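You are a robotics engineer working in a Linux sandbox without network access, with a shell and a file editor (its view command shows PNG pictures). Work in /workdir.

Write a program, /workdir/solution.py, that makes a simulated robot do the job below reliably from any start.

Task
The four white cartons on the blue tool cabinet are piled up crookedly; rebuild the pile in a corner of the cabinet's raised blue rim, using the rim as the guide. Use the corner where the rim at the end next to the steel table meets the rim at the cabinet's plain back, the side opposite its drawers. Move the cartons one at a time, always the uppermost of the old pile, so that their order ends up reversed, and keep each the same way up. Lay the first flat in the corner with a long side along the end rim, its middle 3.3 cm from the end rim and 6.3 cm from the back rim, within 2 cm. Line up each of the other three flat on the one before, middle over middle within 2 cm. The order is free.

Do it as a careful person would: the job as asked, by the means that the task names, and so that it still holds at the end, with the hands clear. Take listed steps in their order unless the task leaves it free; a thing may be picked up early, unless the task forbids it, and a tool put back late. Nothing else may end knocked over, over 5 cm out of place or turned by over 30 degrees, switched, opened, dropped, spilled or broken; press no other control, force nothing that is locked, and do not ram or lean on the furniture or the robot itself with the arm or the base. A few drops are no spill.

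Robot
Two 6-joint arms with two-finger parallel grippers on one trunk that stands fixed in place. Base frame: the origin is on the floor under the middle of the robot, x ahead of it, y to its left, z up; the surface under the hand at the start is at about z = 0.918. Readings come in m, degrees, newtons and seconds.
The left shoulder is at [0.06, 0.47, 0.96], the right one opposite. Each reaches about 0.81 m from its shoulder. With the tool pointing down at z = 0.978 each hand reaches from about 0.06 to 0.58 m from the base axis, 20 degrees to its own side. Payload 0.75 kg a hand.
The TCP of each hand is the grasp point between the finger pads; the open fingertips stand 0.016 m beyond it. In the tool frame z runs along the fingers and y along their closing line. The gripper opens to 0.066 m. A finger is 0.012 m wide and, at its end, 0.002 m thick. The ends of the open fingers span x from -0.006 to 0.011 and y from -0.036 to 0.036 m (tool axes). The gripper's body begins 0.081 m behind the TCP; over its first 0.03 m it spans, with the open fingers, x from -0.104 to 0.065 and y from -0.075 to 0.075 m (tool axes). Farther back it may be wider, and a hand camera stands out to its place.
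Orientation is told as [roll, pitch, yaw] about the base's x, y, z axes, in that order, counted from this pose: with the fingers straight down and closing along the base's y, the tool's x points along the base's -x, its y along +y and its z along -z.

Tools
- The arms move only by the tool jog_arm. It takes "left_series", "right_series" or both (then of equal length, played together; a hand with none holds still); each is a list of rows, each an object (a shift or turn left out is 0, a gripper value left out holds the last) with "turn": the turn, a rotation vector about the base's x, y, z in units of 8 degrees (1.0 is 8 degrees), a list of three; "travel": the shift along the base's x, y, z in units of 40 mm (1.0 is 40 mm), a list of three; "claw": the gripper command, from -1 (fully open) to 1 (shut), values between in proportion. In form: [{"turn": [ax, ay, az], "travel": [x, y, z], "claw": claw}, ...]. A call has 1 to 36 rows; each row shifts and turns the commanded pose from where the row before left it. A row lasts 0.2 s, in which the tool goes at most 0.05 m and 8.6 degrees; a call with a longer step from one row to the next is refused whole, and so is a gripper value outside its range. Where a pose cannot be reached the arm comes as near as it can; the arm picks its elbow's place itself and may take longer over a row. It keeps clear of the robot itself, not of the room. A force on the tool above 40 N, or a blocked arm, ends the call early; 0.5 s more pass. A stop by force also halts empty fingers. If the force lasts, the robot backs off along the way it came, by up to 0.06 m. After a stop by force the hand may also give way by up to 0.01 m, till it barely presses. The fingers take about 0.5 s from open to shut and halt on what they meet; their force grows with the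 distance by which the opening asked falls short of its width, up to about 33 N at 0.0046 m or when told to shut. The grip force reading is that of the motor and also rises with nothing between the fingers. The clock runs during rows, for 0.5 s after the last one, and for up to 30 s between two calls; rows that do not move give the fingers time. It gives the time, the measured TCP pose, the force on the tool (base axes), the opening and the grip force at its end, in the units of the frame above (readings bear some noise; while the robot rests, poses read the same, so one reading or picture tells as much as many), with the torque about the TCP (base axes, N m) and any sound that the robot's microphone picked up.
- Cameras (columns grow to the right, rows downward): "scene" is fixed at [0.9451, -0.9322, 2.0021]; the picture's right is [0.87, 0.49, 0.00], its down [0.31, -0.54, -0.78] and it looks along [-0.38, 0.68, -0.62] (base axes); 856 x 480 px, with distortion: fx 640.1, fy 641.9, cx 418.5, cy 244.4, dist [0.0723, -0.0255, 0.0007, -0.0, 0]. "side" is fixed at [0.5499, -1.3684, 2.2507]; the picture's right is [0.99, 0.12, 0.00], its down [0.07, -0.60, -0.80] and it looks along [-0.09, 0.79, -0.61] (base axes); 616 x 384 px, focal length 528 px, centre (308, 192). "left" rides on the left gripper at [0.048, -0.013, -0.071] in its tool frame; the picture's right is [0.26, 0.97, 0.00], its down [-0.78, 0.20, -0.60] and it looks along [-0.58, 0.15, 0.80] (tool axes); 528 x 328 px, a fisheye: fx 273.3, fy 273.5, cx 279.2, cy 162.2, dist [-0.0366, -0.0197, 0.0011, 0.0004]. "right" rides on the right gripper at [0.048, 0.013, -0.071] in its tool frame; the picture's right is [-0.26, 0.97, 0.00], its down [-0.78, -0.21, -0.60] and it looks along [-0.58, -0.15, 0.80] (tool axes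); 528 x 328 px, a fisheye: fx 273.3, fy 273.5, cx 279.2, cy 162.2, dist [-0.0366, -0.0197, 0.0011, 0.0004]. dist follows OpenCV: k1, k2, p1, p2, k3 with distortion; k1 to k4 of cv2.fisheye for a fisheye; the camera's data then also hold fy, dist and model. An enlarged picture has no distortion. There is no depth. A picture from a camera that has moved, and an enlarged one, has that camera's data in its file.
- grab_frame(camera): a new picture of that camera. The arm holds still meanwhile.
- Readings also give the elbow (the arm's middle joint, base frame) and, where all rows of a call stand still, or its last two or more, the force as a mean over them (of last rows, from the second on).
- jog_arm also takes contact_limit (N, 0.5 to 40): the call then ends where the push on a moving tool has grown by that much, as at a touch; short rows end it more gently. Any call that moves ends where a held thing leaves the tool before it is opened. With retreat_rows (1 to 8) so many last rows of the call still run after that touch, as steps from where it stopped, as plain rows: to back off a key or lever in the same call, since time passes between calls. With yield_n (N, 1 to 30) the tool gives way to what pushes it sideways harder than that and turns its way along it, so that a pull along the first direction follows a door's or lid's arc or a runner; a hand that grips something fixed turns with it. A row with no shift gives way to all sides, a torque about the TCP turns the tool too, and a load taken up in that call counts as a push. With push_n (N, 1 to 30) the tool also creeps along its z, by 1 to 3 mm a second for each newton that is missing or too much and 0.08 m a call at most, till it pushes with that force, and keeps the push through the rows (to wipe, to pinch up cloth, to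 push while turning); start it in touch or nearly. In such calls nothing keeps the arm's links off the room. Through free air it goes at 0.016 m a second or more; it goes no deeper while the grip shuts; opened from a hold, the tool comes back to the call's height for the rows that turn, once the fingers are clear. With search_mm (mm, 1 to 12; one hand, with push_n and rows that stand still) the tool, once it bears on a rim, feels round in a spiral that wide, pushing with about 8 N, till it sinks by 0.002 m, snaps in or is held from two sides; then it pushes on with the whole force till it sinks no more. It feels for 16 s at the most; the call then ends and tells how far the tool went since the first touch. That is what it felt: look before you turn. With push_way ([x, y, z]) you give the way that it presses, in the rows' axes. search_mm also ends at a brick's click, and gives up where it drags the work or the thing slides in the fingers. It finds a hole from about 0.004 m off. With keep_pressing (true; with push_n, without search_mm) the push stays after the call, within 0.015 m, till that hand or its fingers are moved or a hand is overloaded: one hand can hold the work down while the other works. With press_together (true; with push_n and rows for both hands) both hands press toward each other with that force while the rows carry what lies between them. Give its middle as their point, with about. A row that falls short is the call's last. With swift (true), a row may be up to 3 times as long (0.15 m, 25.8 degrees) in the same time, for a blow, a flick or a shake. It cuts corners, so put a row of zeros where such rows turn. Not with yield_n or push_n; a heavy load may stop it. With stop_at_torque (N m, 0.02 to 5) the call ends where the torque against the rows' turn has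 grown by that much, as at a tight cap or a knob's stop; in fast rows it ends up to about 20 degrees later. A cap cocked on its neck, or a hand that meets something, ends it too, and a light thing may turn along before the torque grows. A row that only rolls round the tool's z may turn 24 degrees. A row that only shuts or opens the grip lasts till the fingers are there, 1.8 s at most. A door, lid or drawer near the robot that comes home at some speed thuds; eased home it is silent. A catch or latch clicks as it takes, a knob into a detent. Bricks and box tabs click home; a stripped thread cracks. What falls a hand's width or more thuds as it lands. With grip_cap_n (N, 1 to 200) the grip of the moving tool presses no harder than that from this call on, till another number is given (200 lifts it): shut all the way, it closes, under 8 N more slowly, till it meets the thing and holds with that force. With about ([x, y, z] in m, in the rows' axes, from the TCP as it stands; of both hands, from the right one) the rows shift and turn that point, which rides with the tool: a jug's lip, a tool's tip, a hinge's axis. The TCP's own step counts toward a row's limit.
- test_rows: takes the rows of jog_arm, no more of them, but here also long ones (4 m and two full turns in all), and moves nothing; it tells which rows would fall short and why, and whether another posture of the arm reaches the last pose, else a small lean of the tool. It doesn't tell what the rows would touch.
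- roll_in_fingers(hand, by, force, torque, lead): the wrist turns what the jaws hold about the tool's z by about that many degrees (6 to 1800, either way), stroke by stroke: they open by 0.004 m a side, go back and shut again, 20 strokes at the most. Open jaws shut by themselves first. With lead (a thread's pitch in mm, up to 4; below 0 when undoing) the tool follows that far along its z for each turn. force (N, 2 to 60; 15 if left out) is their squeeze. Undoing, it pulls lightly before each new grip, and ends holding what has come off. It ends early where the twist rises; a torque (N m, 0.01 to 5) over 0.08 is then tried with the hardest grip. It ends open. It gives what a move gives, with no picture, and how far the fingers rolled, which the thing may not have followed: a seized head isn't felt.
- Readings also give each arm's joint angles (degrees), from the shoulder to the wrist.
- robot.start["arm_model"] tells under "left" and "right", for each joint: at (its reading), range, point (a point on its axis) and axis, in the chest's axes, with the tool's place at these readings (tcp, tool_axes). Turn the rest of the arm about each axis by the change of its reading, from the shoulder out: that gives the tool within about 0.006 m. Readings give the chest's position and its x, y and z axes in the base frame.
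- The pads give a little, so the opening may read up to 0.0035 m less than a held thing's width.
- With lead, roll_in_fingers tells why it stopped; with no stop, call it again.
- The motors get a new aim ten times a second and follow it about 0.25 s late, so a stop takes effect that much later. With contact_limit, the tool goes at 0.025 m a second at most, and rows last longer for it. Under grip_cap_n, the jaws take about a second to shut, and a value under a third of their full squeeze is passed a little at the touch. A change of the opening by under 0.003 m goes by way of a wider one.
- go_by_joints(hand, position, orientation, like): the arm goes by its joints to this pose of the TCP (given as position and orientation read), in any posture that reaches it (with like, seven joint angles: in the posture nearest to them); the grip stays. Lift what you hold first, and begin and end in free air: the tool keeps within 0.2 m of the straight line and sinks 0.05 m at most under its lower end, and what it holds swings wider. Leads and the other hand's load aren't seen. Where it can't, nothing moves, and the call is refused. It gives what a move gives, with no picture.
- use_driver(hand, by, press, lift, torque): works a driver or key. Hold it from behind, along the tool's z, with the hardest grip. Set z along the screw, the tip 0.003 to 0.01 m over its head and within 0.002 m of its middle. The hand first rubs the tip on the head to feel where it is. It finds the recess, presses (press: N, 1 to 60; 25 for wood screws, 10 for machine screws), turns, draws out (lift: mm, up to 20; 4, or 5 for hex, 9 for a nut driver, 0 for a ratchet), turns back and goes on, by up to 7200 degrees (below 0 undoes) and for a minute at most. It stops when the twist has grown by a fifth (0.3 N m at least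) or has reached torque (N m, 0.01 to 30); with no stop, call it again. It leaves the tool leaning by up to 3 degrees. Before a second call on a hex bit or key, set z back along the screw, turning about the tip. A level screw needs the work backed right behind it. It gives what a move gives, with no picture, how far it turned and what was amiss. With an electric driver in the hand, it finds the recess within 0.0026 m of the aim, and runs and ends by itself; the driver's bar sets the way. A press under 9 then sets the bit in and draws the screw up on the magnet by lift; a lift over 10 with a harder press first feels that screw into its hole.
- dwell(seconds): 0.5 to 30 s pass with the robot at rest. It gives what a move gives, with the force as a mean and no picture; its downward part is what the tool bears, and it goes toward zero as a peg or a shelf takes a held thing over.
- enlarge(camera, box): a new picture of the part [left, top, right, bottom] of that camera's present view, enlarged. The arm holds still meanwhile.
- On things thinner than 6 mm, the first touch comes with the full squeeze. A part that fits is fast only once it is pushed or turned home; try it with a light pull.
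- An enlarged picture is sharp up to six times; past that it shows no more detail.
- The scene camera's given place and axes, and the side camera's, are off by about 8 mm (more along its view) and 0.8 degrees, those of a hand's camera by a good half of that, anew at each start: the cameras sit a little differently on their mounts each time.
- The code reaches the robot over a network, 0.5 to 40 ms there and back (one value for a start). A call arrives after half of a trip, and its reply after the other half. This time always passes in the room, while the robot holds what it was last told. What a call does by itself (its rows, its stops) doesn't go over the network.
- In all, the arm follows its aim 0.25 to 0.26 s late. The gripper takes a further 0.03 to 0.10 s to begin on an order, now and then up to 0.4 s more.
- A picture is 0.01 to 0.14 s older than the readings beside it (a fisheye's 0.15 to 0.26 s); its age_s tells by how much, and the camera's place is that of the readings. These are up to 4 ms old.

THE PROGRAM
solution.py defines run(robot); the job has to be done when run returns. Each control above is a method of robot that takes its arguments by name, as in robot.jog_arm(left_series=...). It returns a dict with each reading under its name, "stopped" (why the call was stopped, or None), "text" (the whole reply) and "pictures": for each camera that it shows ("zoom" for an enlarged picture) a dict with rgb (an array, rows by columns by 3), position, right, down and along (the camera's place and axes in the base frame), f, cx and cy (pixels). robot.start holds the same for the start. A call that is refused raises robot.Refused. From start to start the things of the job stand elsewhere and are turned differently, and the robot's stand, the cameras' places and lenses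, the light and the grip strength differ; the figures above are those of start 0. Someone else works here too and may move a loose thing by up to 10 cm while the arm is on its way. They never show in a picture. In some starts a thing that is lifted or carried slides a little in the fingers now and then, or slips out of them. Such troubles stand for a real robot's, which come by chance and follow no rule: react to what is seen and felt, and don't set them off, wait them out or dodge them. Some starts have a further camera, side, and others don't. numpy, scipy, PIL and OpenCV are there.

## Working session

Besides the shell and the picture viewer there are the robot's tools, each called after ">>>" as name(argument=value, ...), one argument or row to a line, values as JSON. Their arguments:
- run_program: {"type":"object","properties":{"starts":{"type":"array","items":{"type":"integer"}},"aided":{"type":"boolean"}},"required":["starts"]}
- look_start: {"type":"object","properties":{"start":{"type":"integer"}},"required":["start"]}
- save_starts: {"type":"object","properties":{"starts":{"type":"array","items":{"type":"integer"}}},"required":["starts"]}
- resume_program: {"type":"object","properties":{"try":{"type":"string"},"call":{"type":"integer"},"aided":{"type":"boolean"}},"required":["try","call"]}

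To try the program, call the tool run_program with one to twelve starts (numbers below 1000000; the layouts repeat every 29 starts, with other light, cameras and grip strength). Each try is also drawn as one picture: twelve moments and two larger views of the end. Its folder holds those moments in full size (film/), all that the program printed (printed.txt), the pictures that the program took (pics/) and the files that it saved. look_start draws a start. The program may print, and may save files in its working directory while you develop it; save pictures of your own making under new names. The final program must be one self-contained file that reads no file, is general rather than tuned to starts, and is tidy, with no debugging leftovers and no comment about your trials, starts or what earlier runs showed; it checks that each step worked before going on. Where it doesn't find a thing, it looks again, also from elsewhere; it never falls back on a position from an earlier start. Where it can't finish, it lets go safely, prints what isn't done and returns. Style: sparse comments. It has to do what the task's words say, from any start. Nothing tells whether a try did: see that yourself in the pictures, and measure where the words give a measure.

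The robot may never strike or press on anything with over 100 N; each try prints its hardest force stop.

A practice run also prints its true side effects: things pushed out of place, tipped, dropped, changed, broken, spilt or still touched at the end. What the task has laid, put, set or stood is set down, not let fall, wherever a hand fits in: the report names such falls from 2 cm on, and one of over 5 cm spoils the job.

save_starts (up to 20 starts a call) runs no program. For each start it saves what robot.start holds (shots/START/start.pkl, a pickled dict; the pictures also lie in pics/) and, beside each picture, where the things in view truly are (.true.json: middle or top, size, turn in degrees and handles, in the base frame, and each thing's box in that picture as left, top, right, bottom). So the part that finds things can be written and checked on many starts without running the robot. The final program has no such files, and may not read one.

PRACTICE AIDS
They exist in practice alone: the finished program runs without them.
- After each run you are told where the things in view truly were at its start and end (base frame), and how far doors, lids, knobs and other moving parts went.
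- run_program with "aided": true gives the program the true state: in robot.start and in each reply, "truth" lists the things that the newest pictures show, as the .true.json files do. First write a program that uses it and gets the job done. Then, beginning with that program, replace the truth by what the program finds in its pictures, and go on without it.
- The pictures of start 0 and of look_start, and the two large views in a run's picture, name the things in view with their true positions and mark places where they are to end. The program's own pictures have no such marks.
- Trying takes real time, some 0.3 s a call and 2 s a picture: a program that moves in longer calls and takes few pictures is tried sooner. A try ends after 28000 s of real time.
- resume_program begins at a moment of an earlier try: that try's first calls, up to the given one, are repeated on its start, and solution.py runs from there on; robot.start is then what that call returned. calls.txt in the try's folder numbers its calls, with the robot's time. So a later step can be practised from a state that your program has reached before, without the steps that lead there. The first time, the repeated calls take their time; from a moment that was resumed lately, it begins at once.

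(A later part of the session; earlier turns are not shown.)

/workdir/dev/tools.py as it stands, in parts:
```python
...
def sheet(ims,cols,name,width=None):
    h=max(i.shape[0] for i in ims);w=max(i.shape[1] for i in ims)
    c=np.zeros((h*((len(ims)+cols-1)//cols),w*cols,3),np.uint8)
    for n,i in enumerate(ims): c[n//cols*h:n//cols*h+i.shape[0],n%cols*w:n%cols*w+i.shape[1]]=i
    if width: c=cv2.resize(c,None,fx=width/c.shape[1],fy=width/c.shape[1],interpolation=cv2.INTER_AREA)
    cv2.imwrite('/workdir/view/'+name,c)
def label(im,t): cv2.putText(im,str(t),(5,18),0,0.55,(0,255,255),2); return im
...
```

>>> run_program(
  starts=[116,117,118,120,121,122,123,125,127,129,137,140],
)

```text
start 116: the program ran to its end; ended at 209 s after 175 calls; force stops 0; side effects: none; picture: runs/015_start116/film.png
truly, at the start (base frame, m): white carton middle [0.495, 0.297, 1.03], turned -95.0 degrees; tool cabinet top top [0.5, 0.28, 0.89], turned 90.0 degrees; white carton middle [0.485, 0.302, 0.99], turned -74.0 degrees; white carton middle [0.496, 0.297, 0.95], turned -108.0 degrees; white carton middle [0.49, 0.297, 0.91], turned -90.0 degrees; spray cleaner trigger middle [0.34, -0.407, 1.143], turned to -0.0 degrees (shut 0.0, open 20.0); spray cleaner middle [0.34, -0.37, 1.053], turned 90.0 degrees; ink pad middle [0.335, -0.6, 0.926], turned 90.0 degrees; drain jug middle [0.49, -0.36, 0.99], turned 90.0 degrees; sponge middle [0.495, -0.525, 0.934]; rubber stamp middle [0.34, -0.73, 0.957], turned 90.0 degrees; batch record pad middle [0.485, -0.68, 0.921], turned 90.0 degrees
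truly, at the end (base frame, m): white carton middle [0.34, -0.02, 0.91], turned -90.0 degrees; tool cabinet top top [0.5, 0.28, 0.89], turned 90.0 degrees; white carton middle [0.34, -0.018, 0.95], turned -90.0 degrees; white carton middle [0.34, -0.018, 0.99], turned -91.0 degrees; white carton middle [0.343, -0.018, 1.03], turned -90.0 degrees; spray cleaner trigger middle [0.34, -0.407, 1.143], turned to -0.0 degrees (shut 0.0, open 20.0); spray cleaner middle [0.34, -0.37, 1.053], turned 90.0 degrees; ink pad middle [0.335, -0.6, 0.926], turned 90.0 degrees; drain jug middle [0.49, -0.36, 0.99], turned 90.0 degrees
truly, parts that move: spray cleaner trigger turns from 0 (shut) to 20 (open) degrees: -0 at the start, -0 to -0 on the way, -0 at the end; top tool cabinet drawer slides from 0 (shut) to 375 (open) mm: 0 at the start, 0 to 0 on the way, 0 at the end; second tool cabinet drawer slides from 0 (shut) to 375 (open) mm: 0 at the start, 0 to 0 on the way, 0 at the end; third tool cabinet drawer slides from 0 (shut) to 375 (open) mm: 0 at the start, 0 to 0 on the way, 0 at the end; fourth tool cabinet drawer slides from 0 (shut) to 375 (open) mm: 0 at the start, 0 to 0 on the way, 0 at the end
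Done: the four cartons are piled in the corner.

start 117: the program ran to its end; ended at 268 s after 224 calls; force stops 0; side effects: none; picture: runs/015_start117/film.png
truly, at the start (base frame, m): white carton middle [0.545, 0.161, 1.03], turned -95.0 degrees; tool cabinet top top [0.55, 0.23, 0.89], turned 90.0 degrees; white carton middle [0.535, 0.166, 0.99], turned -74.0 degrees; white carton middle [0.546, 0.161, 0.95], turned -108.0 degrees; white carton middle [0.54, 0.161, 0.91], turned -90.0 degrees; spray cleaner trigger middle [0.39, -0.457, 1.143], turned to -0.0 degrees (shut 0.0, open 20.0); spray cleaner middle [0.39, -0.42, 1.053], turned 90.0 degrees; drain jug middle [0.54, -0.41, 0.99], turned 90.0 degrees; ink pad middle [0.385, -0.65, 0.926], turned 90.0 degrees; sponge middle [0.545, -0.575, 0.934]; rubber stamp middle [0.39, -0.78, 0.957], turned 90.0 degrees; batch record pad middle [0.535, -0.73, 0.921], turned 90.0 degrees
truly, at the end (base frame, m): white carton middle [0.392, -0.071, 0.91], turned -91.0 degrees; tool cabinet top top [0.55, 0.23, 0.89], turned 90.0 degrees; white carton middle [0.39, -0.069, 0.95], turned -91.0 degrees; white carton middle [0.396, -0.067, 0.99], turned -91.0 degrees; white carton middle [0.392, -0.071, 1.03], turned 91.0 degrees; spray cleaner trigger middle [0.39, -0.457, 1.143], turned to -0.0 degrees (shut 0.0, open 20.0); spray cleaner middle [0.39, -0.42, 1.053], turned 90.0 degrees
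truly, parts that move: spray cleaner trigger turns from 0 (shut) to 20 (open) degrees: -0 at the start, -0 to -0 on the way, -0 at the end; top tool cabinet drawer slides from 0 (shut) to 375 (open) mm: 0 at the start, 0 to 0 on the way, 0 at the end; second tool cabinet drawer slides from 0 (shut) to 375 (open) mm: 0 at the start, 0 to 0 on the way, 0 at the end; third tool cabinet drawer slides from 0 (shut) to 375 (open) mm: 0 at the start, 0 to 0 on the way, 0 at the end
Done: the four cartons are piled in the corner.

start 118: the program ran to its end; ended at 606 s after 390 calls; force stops 0; side effects: carton was dropped, not set down; carton was dropped, not set down; picture: runs/015_start118/film.png
truly, at the start (base frame, m): white carton middle [0.498, 0.09, 1.03], turned -95.0 degrees; tool cabinet top top [0.6, 0.23, 0.89], turned 90.0 degrees; white carton middle [0.488, 0.095, 0.99], turned -74.0 degrees; white carton middle [0.499, 0.09, 0.95], turned -108.0 degrees; white carton middle [0.493, 0.09, 0.91], turned -90.0 degrees; spray cleaner trigger middle [0.44, -0.457, 1.143], turned to -0.0 degrees (shut 0.0, open 20.0); spray cleaner middle [0.44, -0.42, 1.053], turned 90.0 degrees; ink pad middle [0.435, -0.65, 0.926], turned 90.0 degrees; drain jug middle [0.59, -0.41, 0.99], turned 90.0 degrees; sponge middle [0.595, -0.575, 0.934]; rubber stamp middle [0.44, -0.78, 0.957], turned 90.0 degrees
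truly, at the end (base frame, m): white carton middle [0.44, -0.069, 0.91], turned -91.0 degrees; tool cabinet top top [0.6, 0.23, 0.89], turned 90.0 degrees; white carton middle [0.443, -0.068, 0.95], turned -91.0 degrees; white carton middle [0.442, -0.07, 0.99], turned -90.0 degrees; white carton middle [0.441, -0.066, 1.03], turned -90.0 degrees; spray cleaner trigger middle [0.44, -0.457, 1.143], turned to -0.0 degrees (shut 0.0, open 20.0); spray cleaner middle [0.44, -0.42, 1.053], turned 90.0 degrees
truly, parts that move: spray cleaner trigger turns from 0 (shut) to 20 (open) degrees: -0 at the start, -0 to -0 on the way, -0 at the end; top tool cabinet drawer slides from 0 (shut) to 375 (open) mm: 0 at the start, 0 to 0 on the way, 0 at the end; second tool cabinet drawer slides from 0 (shut) to 375 (open) mm: 0 at the start, 0 to 0 on the way, 0 at the end; third tool cabinet drawer slides from 0 (shut) to 375 (open) mm: 0 at the start, 0 to 0 on the way, 0 at the end; fourth tool cabinet drawer slides from 0 (shut) to 375 (open) mm: 0 at the start, 0 to 0 on the way, 0 at the end
Looking again, since the left arm was stopped in row 11 (left hand): the held thing left the tool; the commanded pose is now the measured one.
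Looking again, since a carton is not where it was.
Looking again, since a carton is not where it was.
Looking again, since the right arm was stopped in row 13 (right hand): the held thing left the tool; the commanded pose is now the measured one.
Looking again, since a carton is not where it was.
Done: the four cartons are piled in the corner.

start 120: the program ran to its end; ended at 477 s after 348 calls; force stops 0; side effects: none; picture: runs/015_start120/film.png
truly, at the start (base frame, m): white carton middle [0.595, 0.182, 1.03], turned -95.0 degrees; tool cabinet top top [0.6, 0.13, 0.89], turned 90.0 degrees; white carton middle [0.585, 0.187, 0.99], turned -74.0 degrees; white carton middle [0.596, 0.182, 0.95], turned -108.0 degrees; white carton middle [0.59, 0.182, 0.91], turned -90.0 degrees; spray cleaner trigger middle [0.44, -0.557, 1.143], turned to -0.0 degrees (shut 0.0, open 20.0); spray cleaner middle [0.44, -0.52, 1.053], turned 90.0 degrees; drain jug middle [0.59, -0.51, 0.99], turned 90.0 degrees; ink pad middle [0.435, -0.75, 0.926], turned 90.0 degrees; sponge middle [0.595, -0.675, 0.934]
truly, at the end (base frame, m): white carton middle [0.441, -0.168, 0.91], turned 91.0 degrees; tool cabinet top top [0.6, 0.13, 0.89], turned 90.0 degrees; white carton middle [0.44, -0.169, 0.95], turned 91.0 degrees; white carton middle [0.441, -0.17, 0.99], turned 91.0 degrees; white carton middle [0.441, -0.171, 1.03], turned 91.0 degrees; spray cleaner trigger middle [0.44, -0.557, 1.143], turned to -0.0 degrees (shut 0.0, open 20.0); spray cleaner middle [0.44, -0.52, 1.053], turned 90.0 degrees
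truly, parts that move: spray cleaner trigger turns from 0 (shut) to 20 (open) degrees: -0 at the start, -0 to -0 on the way, -0 at the end; top tool cabinet drawer slides from 0 (shut) to 375 (open) mm: 0 at the start, 0 to 0 on the way, 0 at the end; second tool cabinet drawer slides from 0 (shut) to 375 (open) mm: 0 at the start, 0 to 0 on the way, 0 at the end; third tool cabinet drawer slides from 0 (shut) to 375 (open) mm: 0 at the start, 0 to 0 on the way, 0 at the end; fourth tool cabinet drawer slides from 0 (shut) to 375 (open) mm: 0 at the start, 0 to 0 on the way, 0 at the end
Looking again, since the right arm was stopped in row 12 (right hand): the held thing left the tool; the commanded pose is now the measured one.
Done: the four cartons are piled in the corner.

start 121: the program ran to its end; ended at 271 s after 199 calls; force stops 0; side effects: none; picture: runs/015_start121/film.png
truly, at the start (base frame, m): white carton middle [0.495, -0.044, 1.03], turned -95.0 degrees; tool cabinet top top [0.5, 0.23, 0.89], turned 90.0 degrees; white carton middle [0.485, -0.039, 0.99], turned -74.0 degrees; white carton middle [0.496, -0.044, 0.95], turned -108.0 degrees; white carton middle [0.49, -0.044, 0.91], turned -90.0 degrees; spray cleaner trigger middle [0.34, -0.457, 1.143], turned to -0.0 degrees (shut 0.0, open 20.0); spray cleaner middle [0.34, -0.42, 1.053], turned 90.0 degrees; drain jug middle [0.49, -0.41, 0.99], turned 90.0 degrees
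truly, at the end (base frame, m): white carton middle [0.34, -0.069, 0.91], turned -89.0 degrees; tool cabinet top top [0.5, 0.23, 0.89], turned 90.0 degrees; white carton middle [0.344, -0.069, 0.95], turned -89.0 degrees; white carton middle [0.343, -0.07, 0.99], turned -88.0 degrees; white carton middle [0.34, -0.069, 1.03], turned -89.0 degrees; spray cleaner trigger middle [0.34, -0.457, 1.143], turned to -0.0 degrees (shut 0.0, open 20.0); spray cleaner middle [0.34, -0.42, 1.053], turned 90.0 degrees; drain jug middle [0.49, -0.41, 0.99], turned 90.0 degrees; ink pad middle [0.335, -0.65, 0.926], turned 90.0 degrees
truly, parts that move: spray cleaner trigger turns from 0 (shut) to 20 (open) degrees: -0 at the start, -0 to -0 on the way, -0 at the end; top tool cabinet drawer slides from 0 (shut) to 375 (open) mm: 0 at the start, 0 to 0 on the way, 0 at the end; second tool cabinet drawer slides from 0 (shut) to 375 (open) mm: 0 at the start, 0 to 0 on the way, 0 at the end; third tool cabinet drawer slides from 0 (shut) to 375 (open) mm: 0 at the start, 0 to 0 on the way, 0 at the end; main switch turns from 0 (shut) to 90 (open) degrees: 90 at the start, 90 to 90 on the way, 90 at the end
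Looking again, since the right arm was stopped in row 11 (right hand): the held thing left the tool; the commanded pose is now the measured one.
Done: the four cartons are piled in the corner.

start 122: the program ran to its end; ended at 239 s after 187 calls; force stops 0; side effects: none; picture: runs/015_start122/film.png
truly, at the start (base frame, m): white carton middle [0.395, 0.09, 1.03], turned -95.0 degrees; tool cabinet top top [0.55, 0.23, 0.89], turned 90.0 degrees; white carton middle [0.385, 0.095, 0.99], turned -74.0 degrees; white carton middle [0.396, 0.09, 0.95], turned -108.0 degrees; white carton middle [0.39, 0.09, 0.91], turned -90.0 degrees; spray cleaner trigger middle [0.39, -0.457, 1.143], turned to -0.0 degrees (shut 0.0, open 20.0); spray cleaner middle [0.39, -0.42, 1.053], turned 90.0 degrees; drain jug middle [0.54, -0.41, 0.99], turned 90.0 degrees; ink pad middle [0.385, -0.65, 0.926], turned 90.0 degrees; sponge middle [0.545, -0.575, 0.934]; rubber stamp middle [0.39, -0.78, 0.957], turned 90.0 degrees; batch record pad middle [0.535, -0.73, 0.921], turned 90.0 degrees
truly, at the end (base frame, m): white carton middle [0.389, -0.07, 0.91], turned -90.0 degrees; tool cabinet top top [0.55, 0.23, 0.89], turned 90.0 degrees; white carton middle [0.392, -0.067, 0.95], turned -90.0 degrees; white carton middle [0.392, -0.069, 0.99], turned -91.0 degrees; white carton middle [0.393, -0.068, 1.03], turned -90.0 degrees; spray cleaner trigger middle [0.39, -0.457, 1.143], turned to -0.0 degrees (shut 0.0, open 20.0); spray cleaner middle [0.39, -0.42, 1.053], turned 90.0 degrees; drain jug middle [0.54, -0.41, 0.99], turned 90.0 degrees
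truly, parts that move: spray cleaner trigger turns from 0 (shut) to 20 (open) degrees: -0 at the start, -0 to -0 on the way, -0 at the end; top tool cabinet drawer slides from 0 (shut) to 375 (open) mm: 0 at the start, 0 to 0 on the way, 0 at the end; second tool cabinet drawer slides from 0 (shut) to 375 (open) mm: 0 at the start, 0 to 0 on the way, 0 at the end; third tool cabinet drawer slides from 0 (shut) to 375 (open) mm: 0 at the start, 0 to 0 on the way, 0 at the end
Done: the four cartons are piled in the corner.

start 123: the program ran to its end; ended at 214 s after 182 calls; force stops 0; side effects: none; picture: runs/015_start123/film.png
truly, at the start (base frame, m): white carton middle [0.599, 0.19, 1.03], turned -95.0 degrees; tool cabinet top top [0.5, 0.33, 0.89], turned 90.0 degrees; white carton middle [0.589, 0.195, 0.99], turned -74.0 degrees; white carton middle [0.6, 0.19, 0.95], turned -108.0 degrees; white carton middle [0.594, 0.19, 0.91], turned -90.0 degrees; spray cleaner trigger middle [0.34, -0.357, 1.143], turned to -0.0 degrees (shut 0.0, open 20.0); spray cleaner middle [0.34, -0.32, 1.053], turned 90.0 degrees; ink pad middle [0.335, -0.55, 0.926], turned 90.0 degrees; sponge middle [0.495, -0.475, 0.934]; drain jug middle [0.49, -0.31, 0.99], turned 90.0 degrees; rubber stamp middle [0.34, -0.68, 0.957], turned 90.0 degrees; batch record pad middle [0.485, -0.63, 0.921], turned 90.0 degrees; stop gate middle [0.572, -0.706, 0.981], turned to 0.0 degrees (shut 0.0, open 90.0); inspection lamp switch middle [0.45, -0.812, 0.951], turned to 0.0 degrees (shut 0.0, open 90.0)
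truly, at the end (base frame, m): white carton middle [0.343, 0.029, 0.91], turned -89.0 degrees; tool cabinet top top [0.5, 0.33, 0.89], turned 90.0 degrees; white carton middle [0.343, 0.035, 0.95], turned -90.0 degrees; white carton middle [0.341, 0.039, 0.99], turned -90.0 degrees; white carton middle [0.343, 0.035, 1.03], turned -89.0 degrees; spray cleaner trigger middle [0.34, -0.357, 1.143], turned to -0.0 degrees (shut 0.0, open 20.0); spray cleaner middle [0.34, -0.32, 1.053], turned 90.0 degrees; ink pad middle [0.335, -0.55, 0.926], turned 90.0 degrees; drain jug middle [0.49, -0.31, 0.99], turned 90.0 degrees; rubber stamp middle [0.34, -0.68, 0.957], turned 90.0 degrees; sponge middle [0.495, -0.475, 0.934]
truly, parts that move: spray cleaner trigger turns from 0 (shut) to 20 (open) degrees: -0 at the start, -0 to -0 on the way, -0 at the end; stop gate turns from 0 (shut) to 90 (open) degrees: 0 at the start, 0 to 0 on the way, 0 at the end; inspection lamp switch turns from 0 (shut) to 90 (open) degrees: 0 at the start, 0 to 0 on the way, 0 at the end; top tool cabinet drawer slides from 0 (shut) to 375 (open) mm: 0 at the start, 0 to 0 on the way, 0 at the end; second tool cabinet drawer slides from 0 (shut) to 375 (open) mm: 0 at the start, 0 to 0 on the way, 0 at the end; third tool cabinet drawer slides from 0 (shut) to 375 (open) mm: 0 at the start, 0 to 0 on the way, 0 at the end; fourth tool cabinet drawer slides from 0 (shut) to 375 (open) mm: 0 at the start, 0 to 0 on the way, 0 at the end
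Done: the four cartons are piled in the corner.

start 125: the program ran to its end; ended at 420 s after 289 calls; force stops 0; side effects: none; picture: runs/015_start125/film.png
truly, at the start (base frame, m): white carton middle [0.545, 0.059, 1.03], turned -95.0 degrees; tool cabinet top top [0.55, 0.23, 0.89], turned 90.0 degrees; white carton middle [0.535, 0.064, 0.99], turned -74.0 degrees; white carton middle [0.546, 0.059, 0.95], turned -108.0 degrees; white carton middle [0.54, 0.059, 0.91], turned -90.0 degrees; spray cleaner trigger middle [0.39, -0.457, 1.143], turned to -0.0 degrees (shut 0.0, open 20.0); spray cleaner middle [0.39, -0.42, 1.053], turned 90.0 degrees; drain jug middle [0.54, -0.41, 0.99], turned 90.0 degrees; ink pad middle [0.385, -0.65, 0.926], turned 90.0 degrees; sponge middle [0.545, -0.575, 0.934]; rubber stamp middle [0.39, -0.78, 0.957], turned 90.0 degrees; batch record pad middle [0.535, -0.73, 0.921], turned 90.0 degrees
truly, at the end (base frame, m): white carton middle [0.39, -0.069, 0.91], turned -90.0 degrees; tool cabinet top top [0.55, 0.23, 0.89], turned 90.0 degrees; white carton middle [0.393, -0.069, 0.95], turned -92.0 degrees; white carton middle [0.393, -0.069, 0.99], turned -89.0 degrees; white carton middle [0.392, -0.07, 1.03], turned -89.0 degrees; spray cleaner trigger middle [0.39, -0.457, 1.143], turned to -0.0 degrees (shut 0.0, open 20.0); spray cleaner middle [0.39, -0.42, 1.053], turned 90.0 degrees
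truly, parts that move: spray cleaner trigger turns from 0 (shut) to 20 (open) degrees: -0 at the start, -0 to -0 on the way, -0 at the end; top tool cabinet drawer slides from 0 (shut) to 375 (open) mm: 0 at the start, 0 to 0 on the way, 0 at the end; second tool cabinet drawer slides from 0 (shut) to 375 (open) mm: 0 at the start, 0 to 0 on the way, 0 at the end; third tool cabinet drawer slides from 0 (shut) to 375 (open) mm: 0 at the start, 0 to 0 on the way, 0 at the end
Looking again, since the left arm was stopped in row 11 (left hand): the held thing left the tool; the commanded pose is now the measured one.
Looking again, since a carton has moved.
Done: the four cartons are piled in the corner.

start 127: the program ran to its end; ended at 231 s after 204 calls; force stops 0; side effects: none; picture: runs/015_start127/film.png
truly, at the start (base frame, m): white carton middle [0.495, 0.061, 1.03], turned -95.0 degrees; tool cabinet top top [0.5, 0.28, 0.89], turned 90.0 degrees; white carton middle [0.485, 0.066, 0.99], turned -74.0 degrees; white carton middle [0.496, 0.061, 0.95], turned -108.0 degrees; white carton middle [0.49, 0.061, 0.91], turned -90.0 degrees; spray cleaner trigger middle [0.34, -0.407, 1.143], turned to -0.0 degrees (shut 0.0, open 20.0); spray cleaner middle [0.34, -0.37, 1.053], turned 90.0 degrees; drain jug middle [0.49, -0.36, 0.99], turned 90.0 degrees
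truly, at the end (base frame, m): white carton middle [0.341, -0.021, 0.91], turned -90.0 degrees; tool cabinet top top [0.5, 0.28, 0.89], turned 90.0 degrees; white carton middle [0.343, -0.017, 0.95], turned -89.0 degrees; white carton middle [0.344, -0.02, 0.99], turned -90.0 degrees; white carton middle [0.343, -0.019, 1.03], turned -89.0 degrees; spray cleaner trigger middle [0.34, -0.407, 1.143], turned to -0.0 degrees (shut 0.0, open 20.0); spray cleaner middle [0.34, -0.37, 1.053], turned 90.0 degrees; ink pad middle [0.335, -0.6, 0.926], turned 90.0 degrees; drain jug middle [0.49, -0.36, 0.99], turned 90.0 degrees
truly, parts that move: spray cleaner trigger turns from 0 (shut) to 20 (open) degrees: -0 at the start, -0 to -0 on the way, -0 at the end; top tool cabinet drawer slides from 0 (shut) to 375 (open) mm: 0 at the start, 0 to 0 on the way, 0 at the end; second tool cabinet drawer slides from 0 (shut) to 375 (open) mm: 0 at the start, 0 to 0 on the way, 0 at the end; third tool cabinet drawer slides from 0 (shut) to 375 (open) mm: 0 at the start, 0 to 0 on the way, 0 at the end; fourth tool cabinet drawer slides from 0 (shut) to 375 (open) mm: 0 at the start, 0 to 0 on the way, 0 at the end
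Done: the four cartons are piled in the corner.

start 129: the program ran to its end; ended at 428 s after 285 calls; force stops 0; side effects: none; picture: runs/015_start129/film.png
truly, at the start (base frame, m): white carton middle [0.495, 0.123, 1.03], turned -95.0 degrees; tool cabinet top top [0.5, 0.23, 0.89], turned 90.0 degrees; white carton middle [0.485, 0.128, 0.99], turned -74.0 degrees; white carton middle [0.496, 0.123, 0.95], turned -108.0 degrees; white carton middle [0.49, 0.123, 0.91], turned -90.0 degrees; spray cleaner trigger middle [0.34, -0.457, 1.143], turned to -0.0 degrees (shut 0.0, open 20.0); spray cleaner middle [0.34, -0.42, 1.053], turned 90.0 degrees; drain jug middle [0.49, -0.41, 0.99], turned 90.0 degrees; ink pad middle [0.335, -0.65, 0.926], turned 90.0 degrees; sponge middle [0.495, -0.575, 0.934]; rubber stamp middle [0.34, -0.78, 0.957], turned 90.0 degrees; batch record pad middle [0.485, -0.73, 0.921], turned 90.0 degrees
truly, at the end (base frame, m): white carton middle [0.34, -0.07, 0.91], turned -91.0 degrees; tool cabinet top top [0.5, 0.23, 0.89], turned 90.0 degrees; white carton middle [0.342, -0.066, 0.95], turned -90.0 degrees; white carton middle [0.344, -0.067, 0.99], turned -91.0 degrees; white carton middle [0.342, -0.07, 1.03], turned -89.0 degrees; spray cleaner trigger middle [0.34, -0.457, 1.143], turned to -0.0 degrees (shut 0.0, open 20.0); spray cleaner middle [0.34, -0.42, 1.053], turned 90.0 degrees; drain jug middle [0.49, -0.41, 0.99], turned 90.0 degrees; ink pad middle [0.335, -0.65, 0.926], turned 90.0 degrees
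truly, parts that move: spray cleaner trigger turns from 0 (shut) to 20 (open) degrees: -0 at the start, -0 to -0 on the way, -0 at the end; top tool cabinet drawer slides from 0 (shut) to 375 (open) mm: 0 at the start, 0 to 0 on the way, 0 at the end; second tool cabinet drawer slides from 0 (shut) to 375 (open) mm: 0 at the start, 0 to 0 on the way, 0 at the end; third tool cabinet drawer slides from 0 (shut) to 375 (open) mm: 0 at the start, 0 to 0 on the way, 0 at the end; fourth tool cabinet drawer slides from 0 (shut) to 375 (open) mm: 0 at the start, 0 to 0 on the way, 0 at the end
Looking again, since the left arm was stopped in row 10 (left hand): the held thing left the tool; the commanded pose is now the measured one.
Looking again, since a carton is not where it was.
Done: the four cartons are piled in the corner.

start 137: the program ran to its end; ended at 208 s after 178 calls; force stops 0; side effects: none; picture: runs/015_start137/film.png
truly, at the start (base frame, m): white carton middle [0.543, 0.14, 1.03], turned -95.0 degrees; tool cabinet top top [0.5, 0.28, 0.89], turned 90.0 degrees; white carton middle [0.533, 0.145, 0.99], turned -74.0 degrees; white carton middle [0.544, 0.14, 0.95], turned -108.0 degrees; white carton middle [0.538, 0.14, 0.91], turned -90.0 degrees; spray cleaner trigger middle [0.34, -0.407, 1.143], turned to -0.0 degrees (shut 0.0, open 20.0); spray cleaner middle [0.34, -0.37, 1.053], turned 90.0 degrees; ink pad middle [0.335, -0.6, 0.926], turned 90.0 degrees; drain jug middle [0.49, -0.36, 0.99], turned 90.0 degrees; sponge middle [0.495, -0.525, 0.934]; rubber stamp middle [0.34, -0.73, 0.957], turned 90.0 degrees; batch record pad middle [0.485, -0.68, 0.921], turned 90.0 degrees
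truly, at the end (base frame, m): white carton middle [0.341, -0.019, 0.91], turned -90.0 degrees; tool cabinet top top [0.5, 0.28, 0.89], turned 90.0 degrees; white carton middle [0.341, -0.022, 0.95], turned -90.0 degrees; white carton middle [0.343, -0.023, 0.99], turned -90.0 degrees; white carton middle [0.344, -0.02, 1.03], turned -90.0 degrees; spray cleaner trigger middle [0.34, -0.407, 1.143], turned to -0.0 degrees (shut 0.0, open 20.0); spray cleaner middle [0.34, -0.37, 1.053], turned 90.0 degrees; ink pad middle [0.335, -0.6, 0.926], turned 90.0 degrees; drain jug middle [0.49, -0.36, 0.99], turned 90.0 degrees
truly, parts that move: spray cleaner trigger turns from 0 (shut) to 20 (open) degrees: -0 at the start, -0 to -0 on the way, -0 at the end; top tool cabinet drawer slides from 0 (shut) to 375 (open) mm: 0 at the start, 0 to 0 on the way, 0 at the end; second tool cabinet drawer slides from 0 (shut) to 375 (open) mm: 0 at the start, 0 to 0 on the way, 0 at the end; third tool cabinet drawer slides from 0 (shut) to 375 (open) mm: 0 at the start, 0 to 0 on the way, 0 at the end; fourth tool cabinet drawer slides from 0 (shut) to 375 (open) mm: 0 at the start, 0 to 0 on the way, 0 at the end
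Done: the four cartons are piled in the corner.

start 140: the program ran to its end; ended at 248 s after 212 calls; force stops 0; side effects: none; picture: runs/015_start140/film.png
truly, at the start (base frame, m): white carton middle [0.495, 0.176, 1.03], turned -95.0 degrees; tool cabinet top top [0.5, 0.23, 0.89], turned 90.0 degrees; white carton middle [0.485, 0.181, 0.99], turned -74.0 degrees; white carton middle [0.496, 0.176, 0.95], turned -108.0 degrees; white carton middle [0.49, 0.176, 0.91], turned -90.0 degrees; spray cleaner trigger middle [0.34, -0.457, 1.143], turned to -0.0 degrees (shut 0.0, open 20.0); spray cleaner middle [0.34, -0.42, 1.053], turned 90.0 degrees; drain jug middle [0.49, -0.41, 0.99], turned 90.0 degrees; ink pad middle [0.335, -0.65, 0.926], turned 90.0 degrees; sponge middle [0.495, -0.575, 0.934]; rubber stamp middle [0.34, -0.78, 0.957], turned 90.0 degrees; batch record pad middle [0.485, -0.73, 0.921], turned 90.0 degrees
truly, at the end (base frame, m): white carton middle [0.34, -0.069, 0.91], turned -91.0 degrees; tool cabinet top top [0.5, 0.23, 0.89], turned 90.0 degrees; white carton middle [0.343, -0.066, 0.95], turned -90.0 degrees; white carton middle [0.344, -0.068, 0.99], turned -90.0 degrees; white carton middle [0.342, -0.07, 1.03], turned -89.0 degrees; spray cleaner trigger middle [0.34, -0.457, 1.143], turned to -0.0 degrees (shut 0.0, open 20.0); spray cleaner middle [0.34, -0.42, 1.053], turned 90.0 degrees; drain jug middle [0.49, -0.41, 0.99], turned 90.0 degrees; ink pad middle [0.335, -0.65, 0.926], turned 90.0 degrees
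truly, parts that move: spray cleaner trigger turns from 0 (shut) to 20 (open) degrees: -0 at the start, -0 to -0 on the way, -0 at the end; top tool cabinet drawer slides from 0 (shut) to 375 (open) mm: 0 at the start, 0 to 0 on the way, 0 at the end; second tool cabinet drawer slides from 0 (shut) to 375 (open) mm: 0 at the start, 0 to 0 on the way, 0 at the end; third tool cabinet drawer slides from 0 (shut) to 375 (open) mm: 0 at the start, 0 to 0 on the way, 0 at the end; fourth tool cabinet drawer slides from 0 (shut) to 375 (open) mm: 0 at the start, 0 to 0 on the way, 0 at the end
Done: the four cartons are piled in the corner.
```

View /workdir/runs/015_start118/film.png

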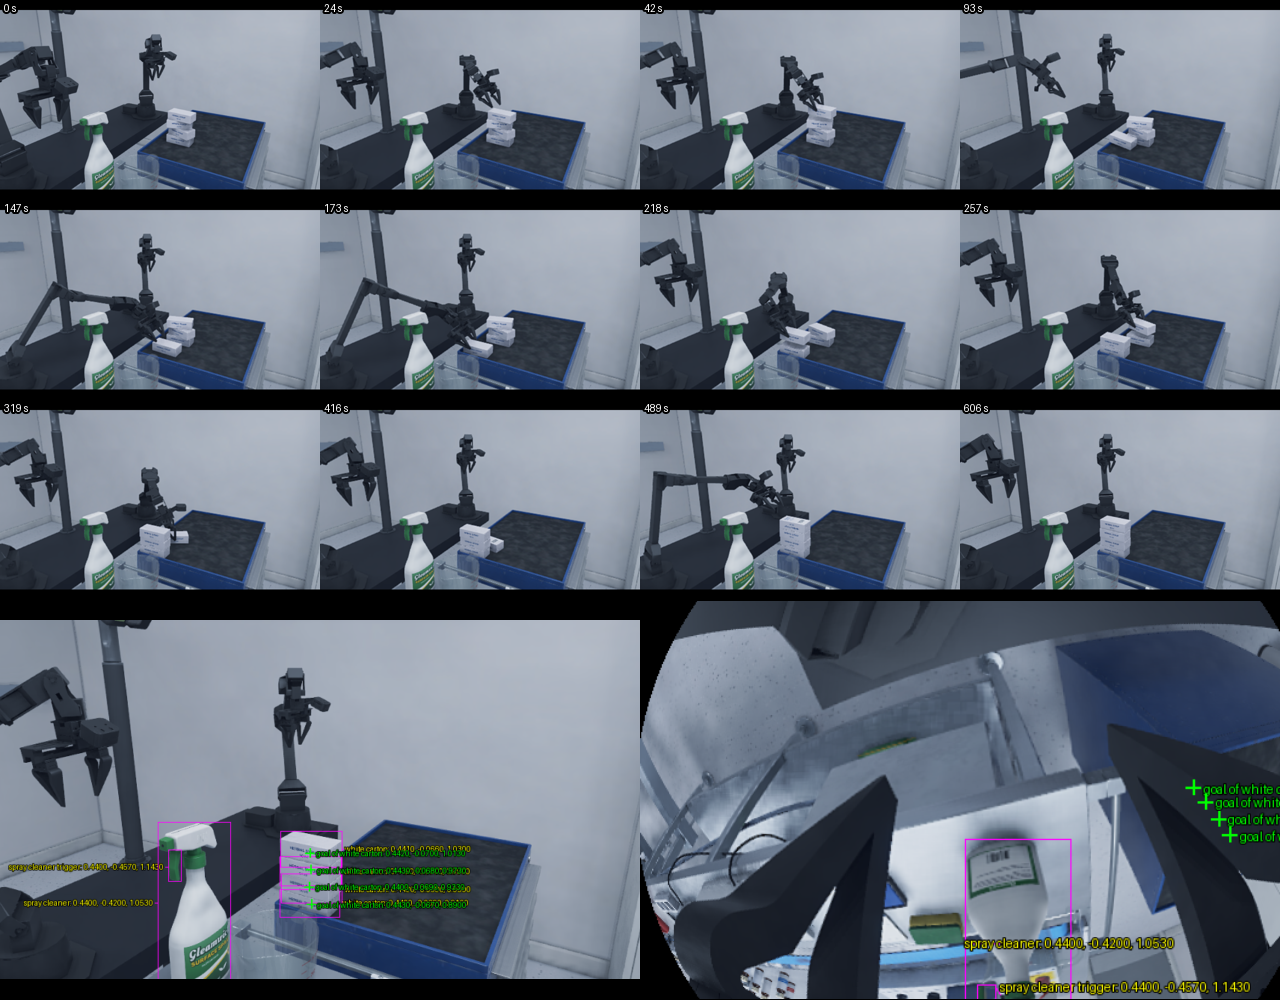

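```bash
cd /workdir/runs/015_start118; ls; cat printed.txt; wc -l calls.txt; head -5 calls.txt | cut -c1-300; grep -n -i "stop\|thud" calls.txt | cut -c1-300; ls pics | wc -l; ls film
```

```text
calls.txt
film
film.png
pics
printed.txt
solution.py
Looking again, since the left arm was stopped in row 11 (left hand): the held thing left the tool; the commanded pose is now the measured one.
Looking again, since a carton is not where it was.
Looking again, since a carton is not where it was.
Looking again, since the right arm was stopped in row 13 (right hand): the held thing left the tool; the commanded pose is now the measured one.
Looking again, since a carton is not where it was.
Done: the four cartons are piled in the corner.
390 calls.txt
1 3.1 s jog_arm
2 6.0 s jog_arm
3 6.0 s grab_frame
4 6.1 s grab_frame
5 10.9 s enlarge
330
00_0s.png
01_24s.png
02_42s.png
03_93s.png
04_147s.png
05_173s.png
06_218s.png
07_257s.png
08_319s.png
09_416s.png
10_489s.png
11_606s.png
```

```bash
cd /workdir/runs/015_start118; awk '{printf "%s:%s:%s ", $1,$2,substr($4,1,3)}' calls.txt | fold -w 220; echo; ls pics | grep png | tr '\n' ' ' | sed 's/.png//g' | fold -w 220
```

```text
1:3.1:jog 2:6.0:jog 3:6.0:gra 4:6.1:gra 5:10.9:enl 6:11.0:enl 7:17.9:jog 8:19.0:dwe 9:19.0:gra 10:23.9:jog 11:24.9:dwe 12:24.9:gra 13:25.0:enl 14:25.0:enl 15:27.7:jog 16:28.7:dwe 17:28.7:gra 18:30.4:jog 19:31.7:jog 20:33
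.9:jog 21:35.6:jog 22:36.6:dwe 23:36.7:gra 24:38.1:jog 25:39.7:jog 26:41.8:jog 27:42.8:dwe 28:42.9:gra 29:45.8:jog 30:48.1:jog 31:50.8:jog 32:55.2:jog 33:55.2:enl 34:55.2:enl 35:85.3:enl 36:85.3:enl 37:92.7:jog 38:93.7:d
we 39:93.7:gra 40:97.4:jog 41:98.5:dwe 42:98.5:gra 43:98.5:enl 44:98.6:enl 45:102.6:jog 46:107.0:jog 47:107.0:enl 48:107.1:enl 49:136.8:enl 50:136.8:enl 51:142.6:jog 52:143.6:dwe 53:143.6:gra 54:143.7:enl 55:143.7:enl 56
:146.9:jog 57:147.9:dwe 58:147.9:gra 59:149.5:jog 60:151.4:jog 61:153.2:jog 62:155.1:jog 63:156.2:dwe 64:156.2:gra 65:158.2:jog 66:160.3:jog 67:161.4:dwe 68:161.4:gra 69:163.8:jog 70:164.8:dwe 71:164.8:gra 72:164.9:enl 7
3:164.9:enl 74:167.4:jog 75:168.5:dwe 76:168.5:gra 77:171.0:jog 78:172.5:jog 79:173.6:dwe 80:173.6:gra 81:173.6:enl 82:173.7:enl 83:177.6:jog 84:179.1:jog 85:180.7:jog 86:182.2:jog 87:184.9:jog 88:186.0:dwe 89:186.0:gra 
90:186.0:enl 91:186.1:enl 92:187.2:enl 93:187.2:enl 94:193.0:jog 95:196.9:jog 96:197.9:dwe 97:198.0:gra 98:198.0:enl 99:198.1:enl 100:201.3:jog 101:202.3:dwe 102:202.4:gra 103:204.0:jog 104:206.3:jog 105:208.4:jog 106:20
9.4:dwe 107:209.5:gra 108:211.2:jog 109:213.3:jog 110:214.3:dwe 111:214.4:gra 112:217.8:jog 113:218.8:dwe 114:218.9:gra 115:218.9:enl 116:219.0:enl 117:221.3:jog 118:222.3:dwe 119:222.4:gra 120:224.9:jog 121:226.4:jog 12
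2:227.5:dwe 123:227.5:gra 124:227.5:enl 125:227.6:enl 126:229.5:jog 127:232.2:jog 128:233.2:dwe 129:233.3:gra 130:233.3:enl 131:233.4:enl 132:234.4:enl 133:234.4:enl 134:239.1:jog 135:240.2:dwe 136:240.2:gra 137:240.2:en
l 138:240.3:enl 139:243.4:jog 140:244.5:dwe 141:244.5:gra 142:246.4:jog 143:248.5:jog 144:250.8:jog 145:251.9:dwe 146:251.9:gra 147:253.6:jog 148:255.7:jog 149:256.7:dwe 150:256.8:gra 151:260.3:jog 152:261.3:dwe 153:261.
4:gra 154:261.4:enl 155:261.4:enl 156:263.8:jog 157:264.9:dwe 158:264.9:gra 159:267.4:jog 160:268.9:jog 161:269.9:dwe 162:270.0:gra 163:270.0:enl 164:270.1:enl 165:272.6:jog 166:275.3:jog 167:276.3:dwe 168:276.3:gra 169:
276.4:enl 170:276.4:enl 171:277.5:enl 172:277.6:enl 173:282.9:jog 174:283.9:dwe 175:284.0:gra 176:284.0:enl 177:284.1:enl 178:287.3:jog 179:288.4:dwe 180:288.4:gra 181:290.3:jog 182:292.4:jog 183:294.6:jog 184:295.6:dwe 
185:295.6:gra 186:297.3:jog 187:299.4:jog 188:300.4:dwe 189:300.5:gra 190:303.1:jog 191:304.1:dwe 192:304.2:gra 193:304.2:enl 194:304.3:enl 195:306.8:jog 196:308.1:jog 197:309.2:dwe 198:309.2:gra 199:311.1:jog 200:312.6:
jog 201:314.2:jog 202:315.7:jog 203:317.3:jog 204:319.2:jog 205:322.0:jog 206:323.0:dwe 207:323.0:gra 208:323.1:enl 209:323.1:enl 210:328.1:jog 211:332.9:jog 212:333.9:dwe 213:334.0:gra 214:334.0:enl 215:334.1:enl 216:33
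6.6:jog 217:337.7:dwe 218:337.7:gra 219:339.1:jog 220:341.1:jog 221:342.8:jog 222:345.0:jog 223:346.0:dwe 224:346.0:gra 225:348.7:jog 226:353.7:jog 227:353.7:enl 228:353.8:enl 229:360.2:jog 230:361.2:dwe 231:361.3:gra 23
2:361.3:enl 233:361.4:enl 234:364.1:jog 235:365.1:dwe 236:365.1:gra 237:366.6:jog 238:367.9:jog 239:369.7:jog 240:371.6:jog 241:373.5:jog 242:374.6:dwe 243:374.6:gra 244:376.6:jog 245:378.7:jog 246:379.7:dwe 247:379.8:gr
a 248:383.3:jog 249:385.7:jog 250:387.4:jog 251:391.4:jog 252:391.4:enl 253:391.5:enl 254:415.7:enl 255:415.8:enl 256:424.8:jog 257:425.8:dwe 258:425.8:gra 259:425.9:enl 260:425.9:enl 261:429.1:jog 262:430.1:dwe 263:430.
1:gra 264:432.0:jog 265:434.1:jog 266:436.3:jog 267:437.3:dwe 268:437.3:gra 269:440.1:jog 270:445.6:jog 271:445.6:enl 272:445.7:enl 273:452.5:jog 274:453.5:dwe 275:453.6:gra 276:453.6:enl 277:453.6:enl 278:456.7:jog 279:
457.8:dwe 280:457.8:gra 281:460.1:jog 282:462.2:jog 283:463.2:dwe 284:463.3:gra 285:465.0:jog 286:466.6:jog 287:468.7:jog 288:469.7:dwe 289:469.8:gra 290:473.9:jog 291:474.9:dwe 292:475.0:gra 293:475.0:enl 294:475.1:enl 
295:477.8:jog 296:478.8:dwe 297:478.8:gra 298:481.4:jog 299:482.9:jog 300:483.9:dwe 301:483.9:gra 302:484.0:enl 303:484.0:enl 304:486.1:jog 305:488.8:jog 306:489.9:dwe 307:489.9:gra 308:489.9:enl 309:490.0:enl 310:495.0:
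jog 311:496.0:dwe 312:496.0:gra 313:496.1:enl 314:496.1:enl 315:499.2:jog 316:500.2:dwe 317:500.2:gra 318:501.9:jog 319:504.0:jog 320:506.2:jog 321:507.2:dwe 322:507.2:gra 323:508.7:jog 324:510.9:jog 325:511.9:dwe 326:51
1.9:gra 327:520.6:jog 328:521.6:jog 329:522.6:dwe 330:522.6:gra 331:522.7:enl 332:522.7:enl 333:524.9:jog 334:526.4:jog 335:527.5:dwe 336:527.5:gra 337:529.6:jog 338:531.1:jog 339:532.7:jog 340:534.2:jog 341:537.5:jog 34
2:538.5:dwe 343:538.5:gra 344:538.6:enl 345:538.6:enl 346:547.8:jog 347:550.5:jog 348:554.4:jog 349:555.4:dwe 350:555.4:gra 351:555.5:enl 352:555.5:enl 353:558.6:jog 354:559.6:dwe 355:559.6:gra 356:561.2:jog 357:563.4:jo
g 358:565.5:jog 359:567.7:jog 360:568.7:dwe 361:568.7:gra 362:570.2:jog 363:571.7:jog 364:573.9:jog 365:574.9:dwe 366:574.9:gra 367:581.9:jog 368:582.9:dwe 369:583.0:gra 370:583.0:enl 371:583.0:enl 372:585.6:jog 373:586.
7:dwe 374:586.7:gra 375:589.4:jog 376:590.9:jog 377:591.9:dwe 378:592.0:gra 379:592.0:enl 380:592.0:enl 381:594.9:jog 382:597.6:jog 383:598.7:dwe 384:598.7:gra 385:598.8:enl 386:598.8:enl 387:602.0:jog 388:606.1:jog 389:
606.2:enl 390:606.2:enl 
000_left 000_right 000_scene 000_side 004_scene 005_side 006_zoom 007_zoom 011_left 015_left 016_zoom 017_zoom 020_left 028_left 034_left 041_zoom 042_zoom 043_zoom 045_zoom 049_right 053_right 054_zoom 055_zoom 059_zoom
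 060_zoom 061_zoom 063_zoom 066_right 067_zoom 068_zoom 072_right 079_right 083_right 087_right 088_zoom 089_zoom 092_right 097_right 098_zoom 099_zoom 107_right 108_zoom 109_zoom 110_zoom 111_zoom 116_left 117_zoom 118_
zoom 121_left 127_left 131_left 135_left 136_zoom 137_zoom 140_left 144_left 145_zoom 146_zoom 151_left 152_zoom 153_zoom 154_zoom 155_zoom 158_left 159_zoom 160_zoom 164_left 169_left 174_left 177_left 178_zoom 179_zoom
 182_left 186_left 187_zoom 188_zoom 193_left 194_zoom 195_zoom 196_zoom 197_zoom 200_left 201_zoom 202_zoom 206_left 211_left 215_left 219_left 220_zoom 221_zoom 225_left 235_left 236_zoom 237_zoom 241_right 242_zoom 24
3_zoom 247_right 253_right 256_zoom 257_zoom 261_right 262_zoom 263_zoom 266_right 273_right 278_right 283_zoom 284_zoom 285_zoom 287_zoom 290_right 291_zoom 292_zoom 295_right 300_right 304_zoom 305_zoom 308_right 309_z
oom 310_zoom 313_right 318_right 323_right 326_right 327_zoom 328_zoom 331_right 335_right 336_zoom 337_zoom 342_right 343_zoom 344_zoom 347_right 348_zoom 349_zoom 352_right 357_right 361_right 366_right 367_zoom 368_zo
om 372_right 379_right 380_zoom 381_zoom 387_left 388_zoom 389_zoom 392_left 398_left 403_left 407_left 408_zoom 409_zoom 412_left 416_left 417_zoom 418_zoom 422_left 423_zoom 424_zoom 427_zoom 428_zoom 
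```

```bash
cd /workdir; cat dev/tools.py | head -60; ls dev; grep -l "held thing left" runs/*/dbg.txt runs/*/printed.txt 2>/dev/null | cut -d/ -f2 | sort -u | tr '\n' ' '
```

```text
import sys,pickle,json,glob,cv2,numpy as np,importlib.util,types
sys.path.insert(0,'/workdir')
def load(parts=None):
    m=types.ModuleType('S')
    for f in sorted(glob.glob('/workdir/src/p*.py'))[:parts]:
        exec(compile(open(f).read(),f,'exec'),m.__dict__)
    return m
def fmt(v,s='%6.1f'): return ' '.join(s%x for x in np.ravel(v))
def draw(view,fit=None,samples=None,scale=1,gamma=0.8):
    im=(255*(view.rgb[:,:,::-1]/255.)**gamma).astype(np.uint8)
    im=cv2.resize(im,None,fx=scale,fy=scale,interpolation=cv2.INTER_CUBIC)
    ms=fit.matches if fit else [(s,np.ones(len(s.uv))) for s in samples]
    for s,hit in ms:
        if s.view is view:
            for uv,h,k in zip(s.uv,hit,s.kind):
                c=(0,0,255) if h<0.2 else [(0,255,0),(0,200,255),(255,255,0)][k]
                cv2.circle(im,tuple(np.rint(((uv+.5)*scale-.5)*4).astype(int)),4,c,-1,cv2.LINE_AA,2)
    return im
def sheet(ims,cols,name,width=None):
    h=max(i.shape[0] for i in ims);w=max(i.shape[1] for i in ims)
    c=np.zeros((h*((len(ims)+cols-1)//cols),w*cols,3),np.uint8)
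    for n,i in enumerate(ims): c[n//cols*h:n//cols*h+i.shape[0],n%cols*w:n%cols*w+i.shape[1]]=i
    if width: c=cv2.resize(c,None,fx=width/c.shape[1],fy=width/c.shape[1],interpolation=cv2.INTER_AREA)
    cv2.imwrite('/workdir/view/'+name,c)
def label(im,t): cv2.putText(im,str(t),(5,18),0,0.55,(0,255,255),2); return im
def start(s): return pickle.load(open(f'/workdir/shots/{s}/start.pkl','rb'))
def things(s):
    t=[]
    for f in glob.glob(f'/workdir/shots/{s}/pics/*.true.json'): t+=json.load(open(f))['things']
    return t
def truth(S,t,cab=None):
    c={tuple(x['centre']):x for x in t if 'carton' in x['name']}
    top=([x['top'] for x in t if x['name']=='tool cabinet top'] or [cab])[0]
    return S.Cabinet(top[0],top[1],0),[S.Box(S.CARTON,S.turn(S.EZ*np.radians(x['yaw']+90)),x['centre']) for x in sorted(c.values(),key=lambda x:x['centre'][2])]
def camframe(S,p): return S.Frame(np.array([p['right'],p['down'],p['along']]).T,p['position'])

def gripinfo(S,g,R):
    up=S.up_axis(R); return '%.0f/%.0f/%.0f/%.0f'%(np.degrees(np.arctan2(-g.R[0,:,0]@up,-g.R[0,:,2]@up)),1000*g.pad[0,0]*np.sign(g.R[0,0,0]),np.degrees(np.arcsin(g.R[0,:,2]@g.across[0])),1000*g.approach(R)[0][0])
def lie(S,R):
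    u=S.up_axis(R); return 'E' if u[0] else 'S' if u[1] else 'U' if u[2]>0 else 'D'
class Rb: pass
def put(S,a,p):
    a.reading=p; a.q=S.joint_angles(a.hand,p.R,p.t); a.tool.R,a.tool.t=a.pose_at(a.q)
def dry(S,J,limit=12):
    """Plans the rest of the job offline."""
    sc=J.scene; out=[]
    for a in J.arms: put(S,a,S.parking(a))
    try:
      while J.finished()<4 and len(out)<limit:
        c,g=J.next_move()
        mv=S.plan_move(sc,c,g,4*3**J.moves[c]); J.moves[c]+=1
        if mv is None:
            pp=S.plan_push(sc,c)
            if pp is None: J.make_room(c); out.append('ROOM'); continue
            a,poses,way=pp; S.route(a,poses[0],sc.obstacles()); c.t=c.t+way
            out.append('PUSH%s(%.0f,%.0f)'%(a.hand[0].upper(),*way[:2]*1000)); continue
        a,gr,tg=mv
        for o in J.arms:
            if o is not a: put(S,o,S.parking(o))
        b1=a.joints_for(gr.on(c).R,gr.on(c).t)[2]*57.3; b2=a.joints_for(gr.on(tg).R,gr.on(tg).t)[2]*57.3
_a.py
_e.py
debug_tail.py
e1.py
ed.py
ev.sh
kin.py
replay.py
t_band.py
t_depth.py
t_err.py
t_err2.py
t_force.py
t_miss.py
t_plan.py
t_route.py
t_sag.py
t_sag2.py
t_slide.py
t_stats.py
t_survey.py
t_tight.py
t_tilt.py
t_tumble.py
tools.py
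008_start2 010_start26 010_start4 010_start6 011_start2 011_start24 011_start26 011_start6 012_start38 013_start68 013_start80 013_start81 015_start118 015_start120 015_start121 015_start125 015_start129 
```

```bash
cd /workdir; cat > dev/t_sheet.py <<'E'
import sys; from tools import *
run=sys.argv[1]; cols=int(sys.argv[2])
ims=[]
for n in sys.argv[3:]:
    f=glob.glob(f'/workdir/runs/{run}/pics/{int(n):03d}_*.png')[0]
    im=cv2.imread(f); im=cv2.resize(im,(int(im.shape[1]*300/im.shape[0]),300),interpolation=cv2.INTER_AREA); ims.append(label(im,f.split('/')[-1]))
sheet(ims,cols,'s.png',1600)
E
cat py; ./py dev/t_sheet.py 015_start118 3 34 41 42 43 45 53 54 55 59 60 63 66
```

```text
#!/bin/bash
cd /workdir; PYTHONPATH=/workdir:$PYTHONPATH OMP_NUM_THREADS=1 OPENBLAS_NUM_THREADS=1 exec python3 "$@"
```

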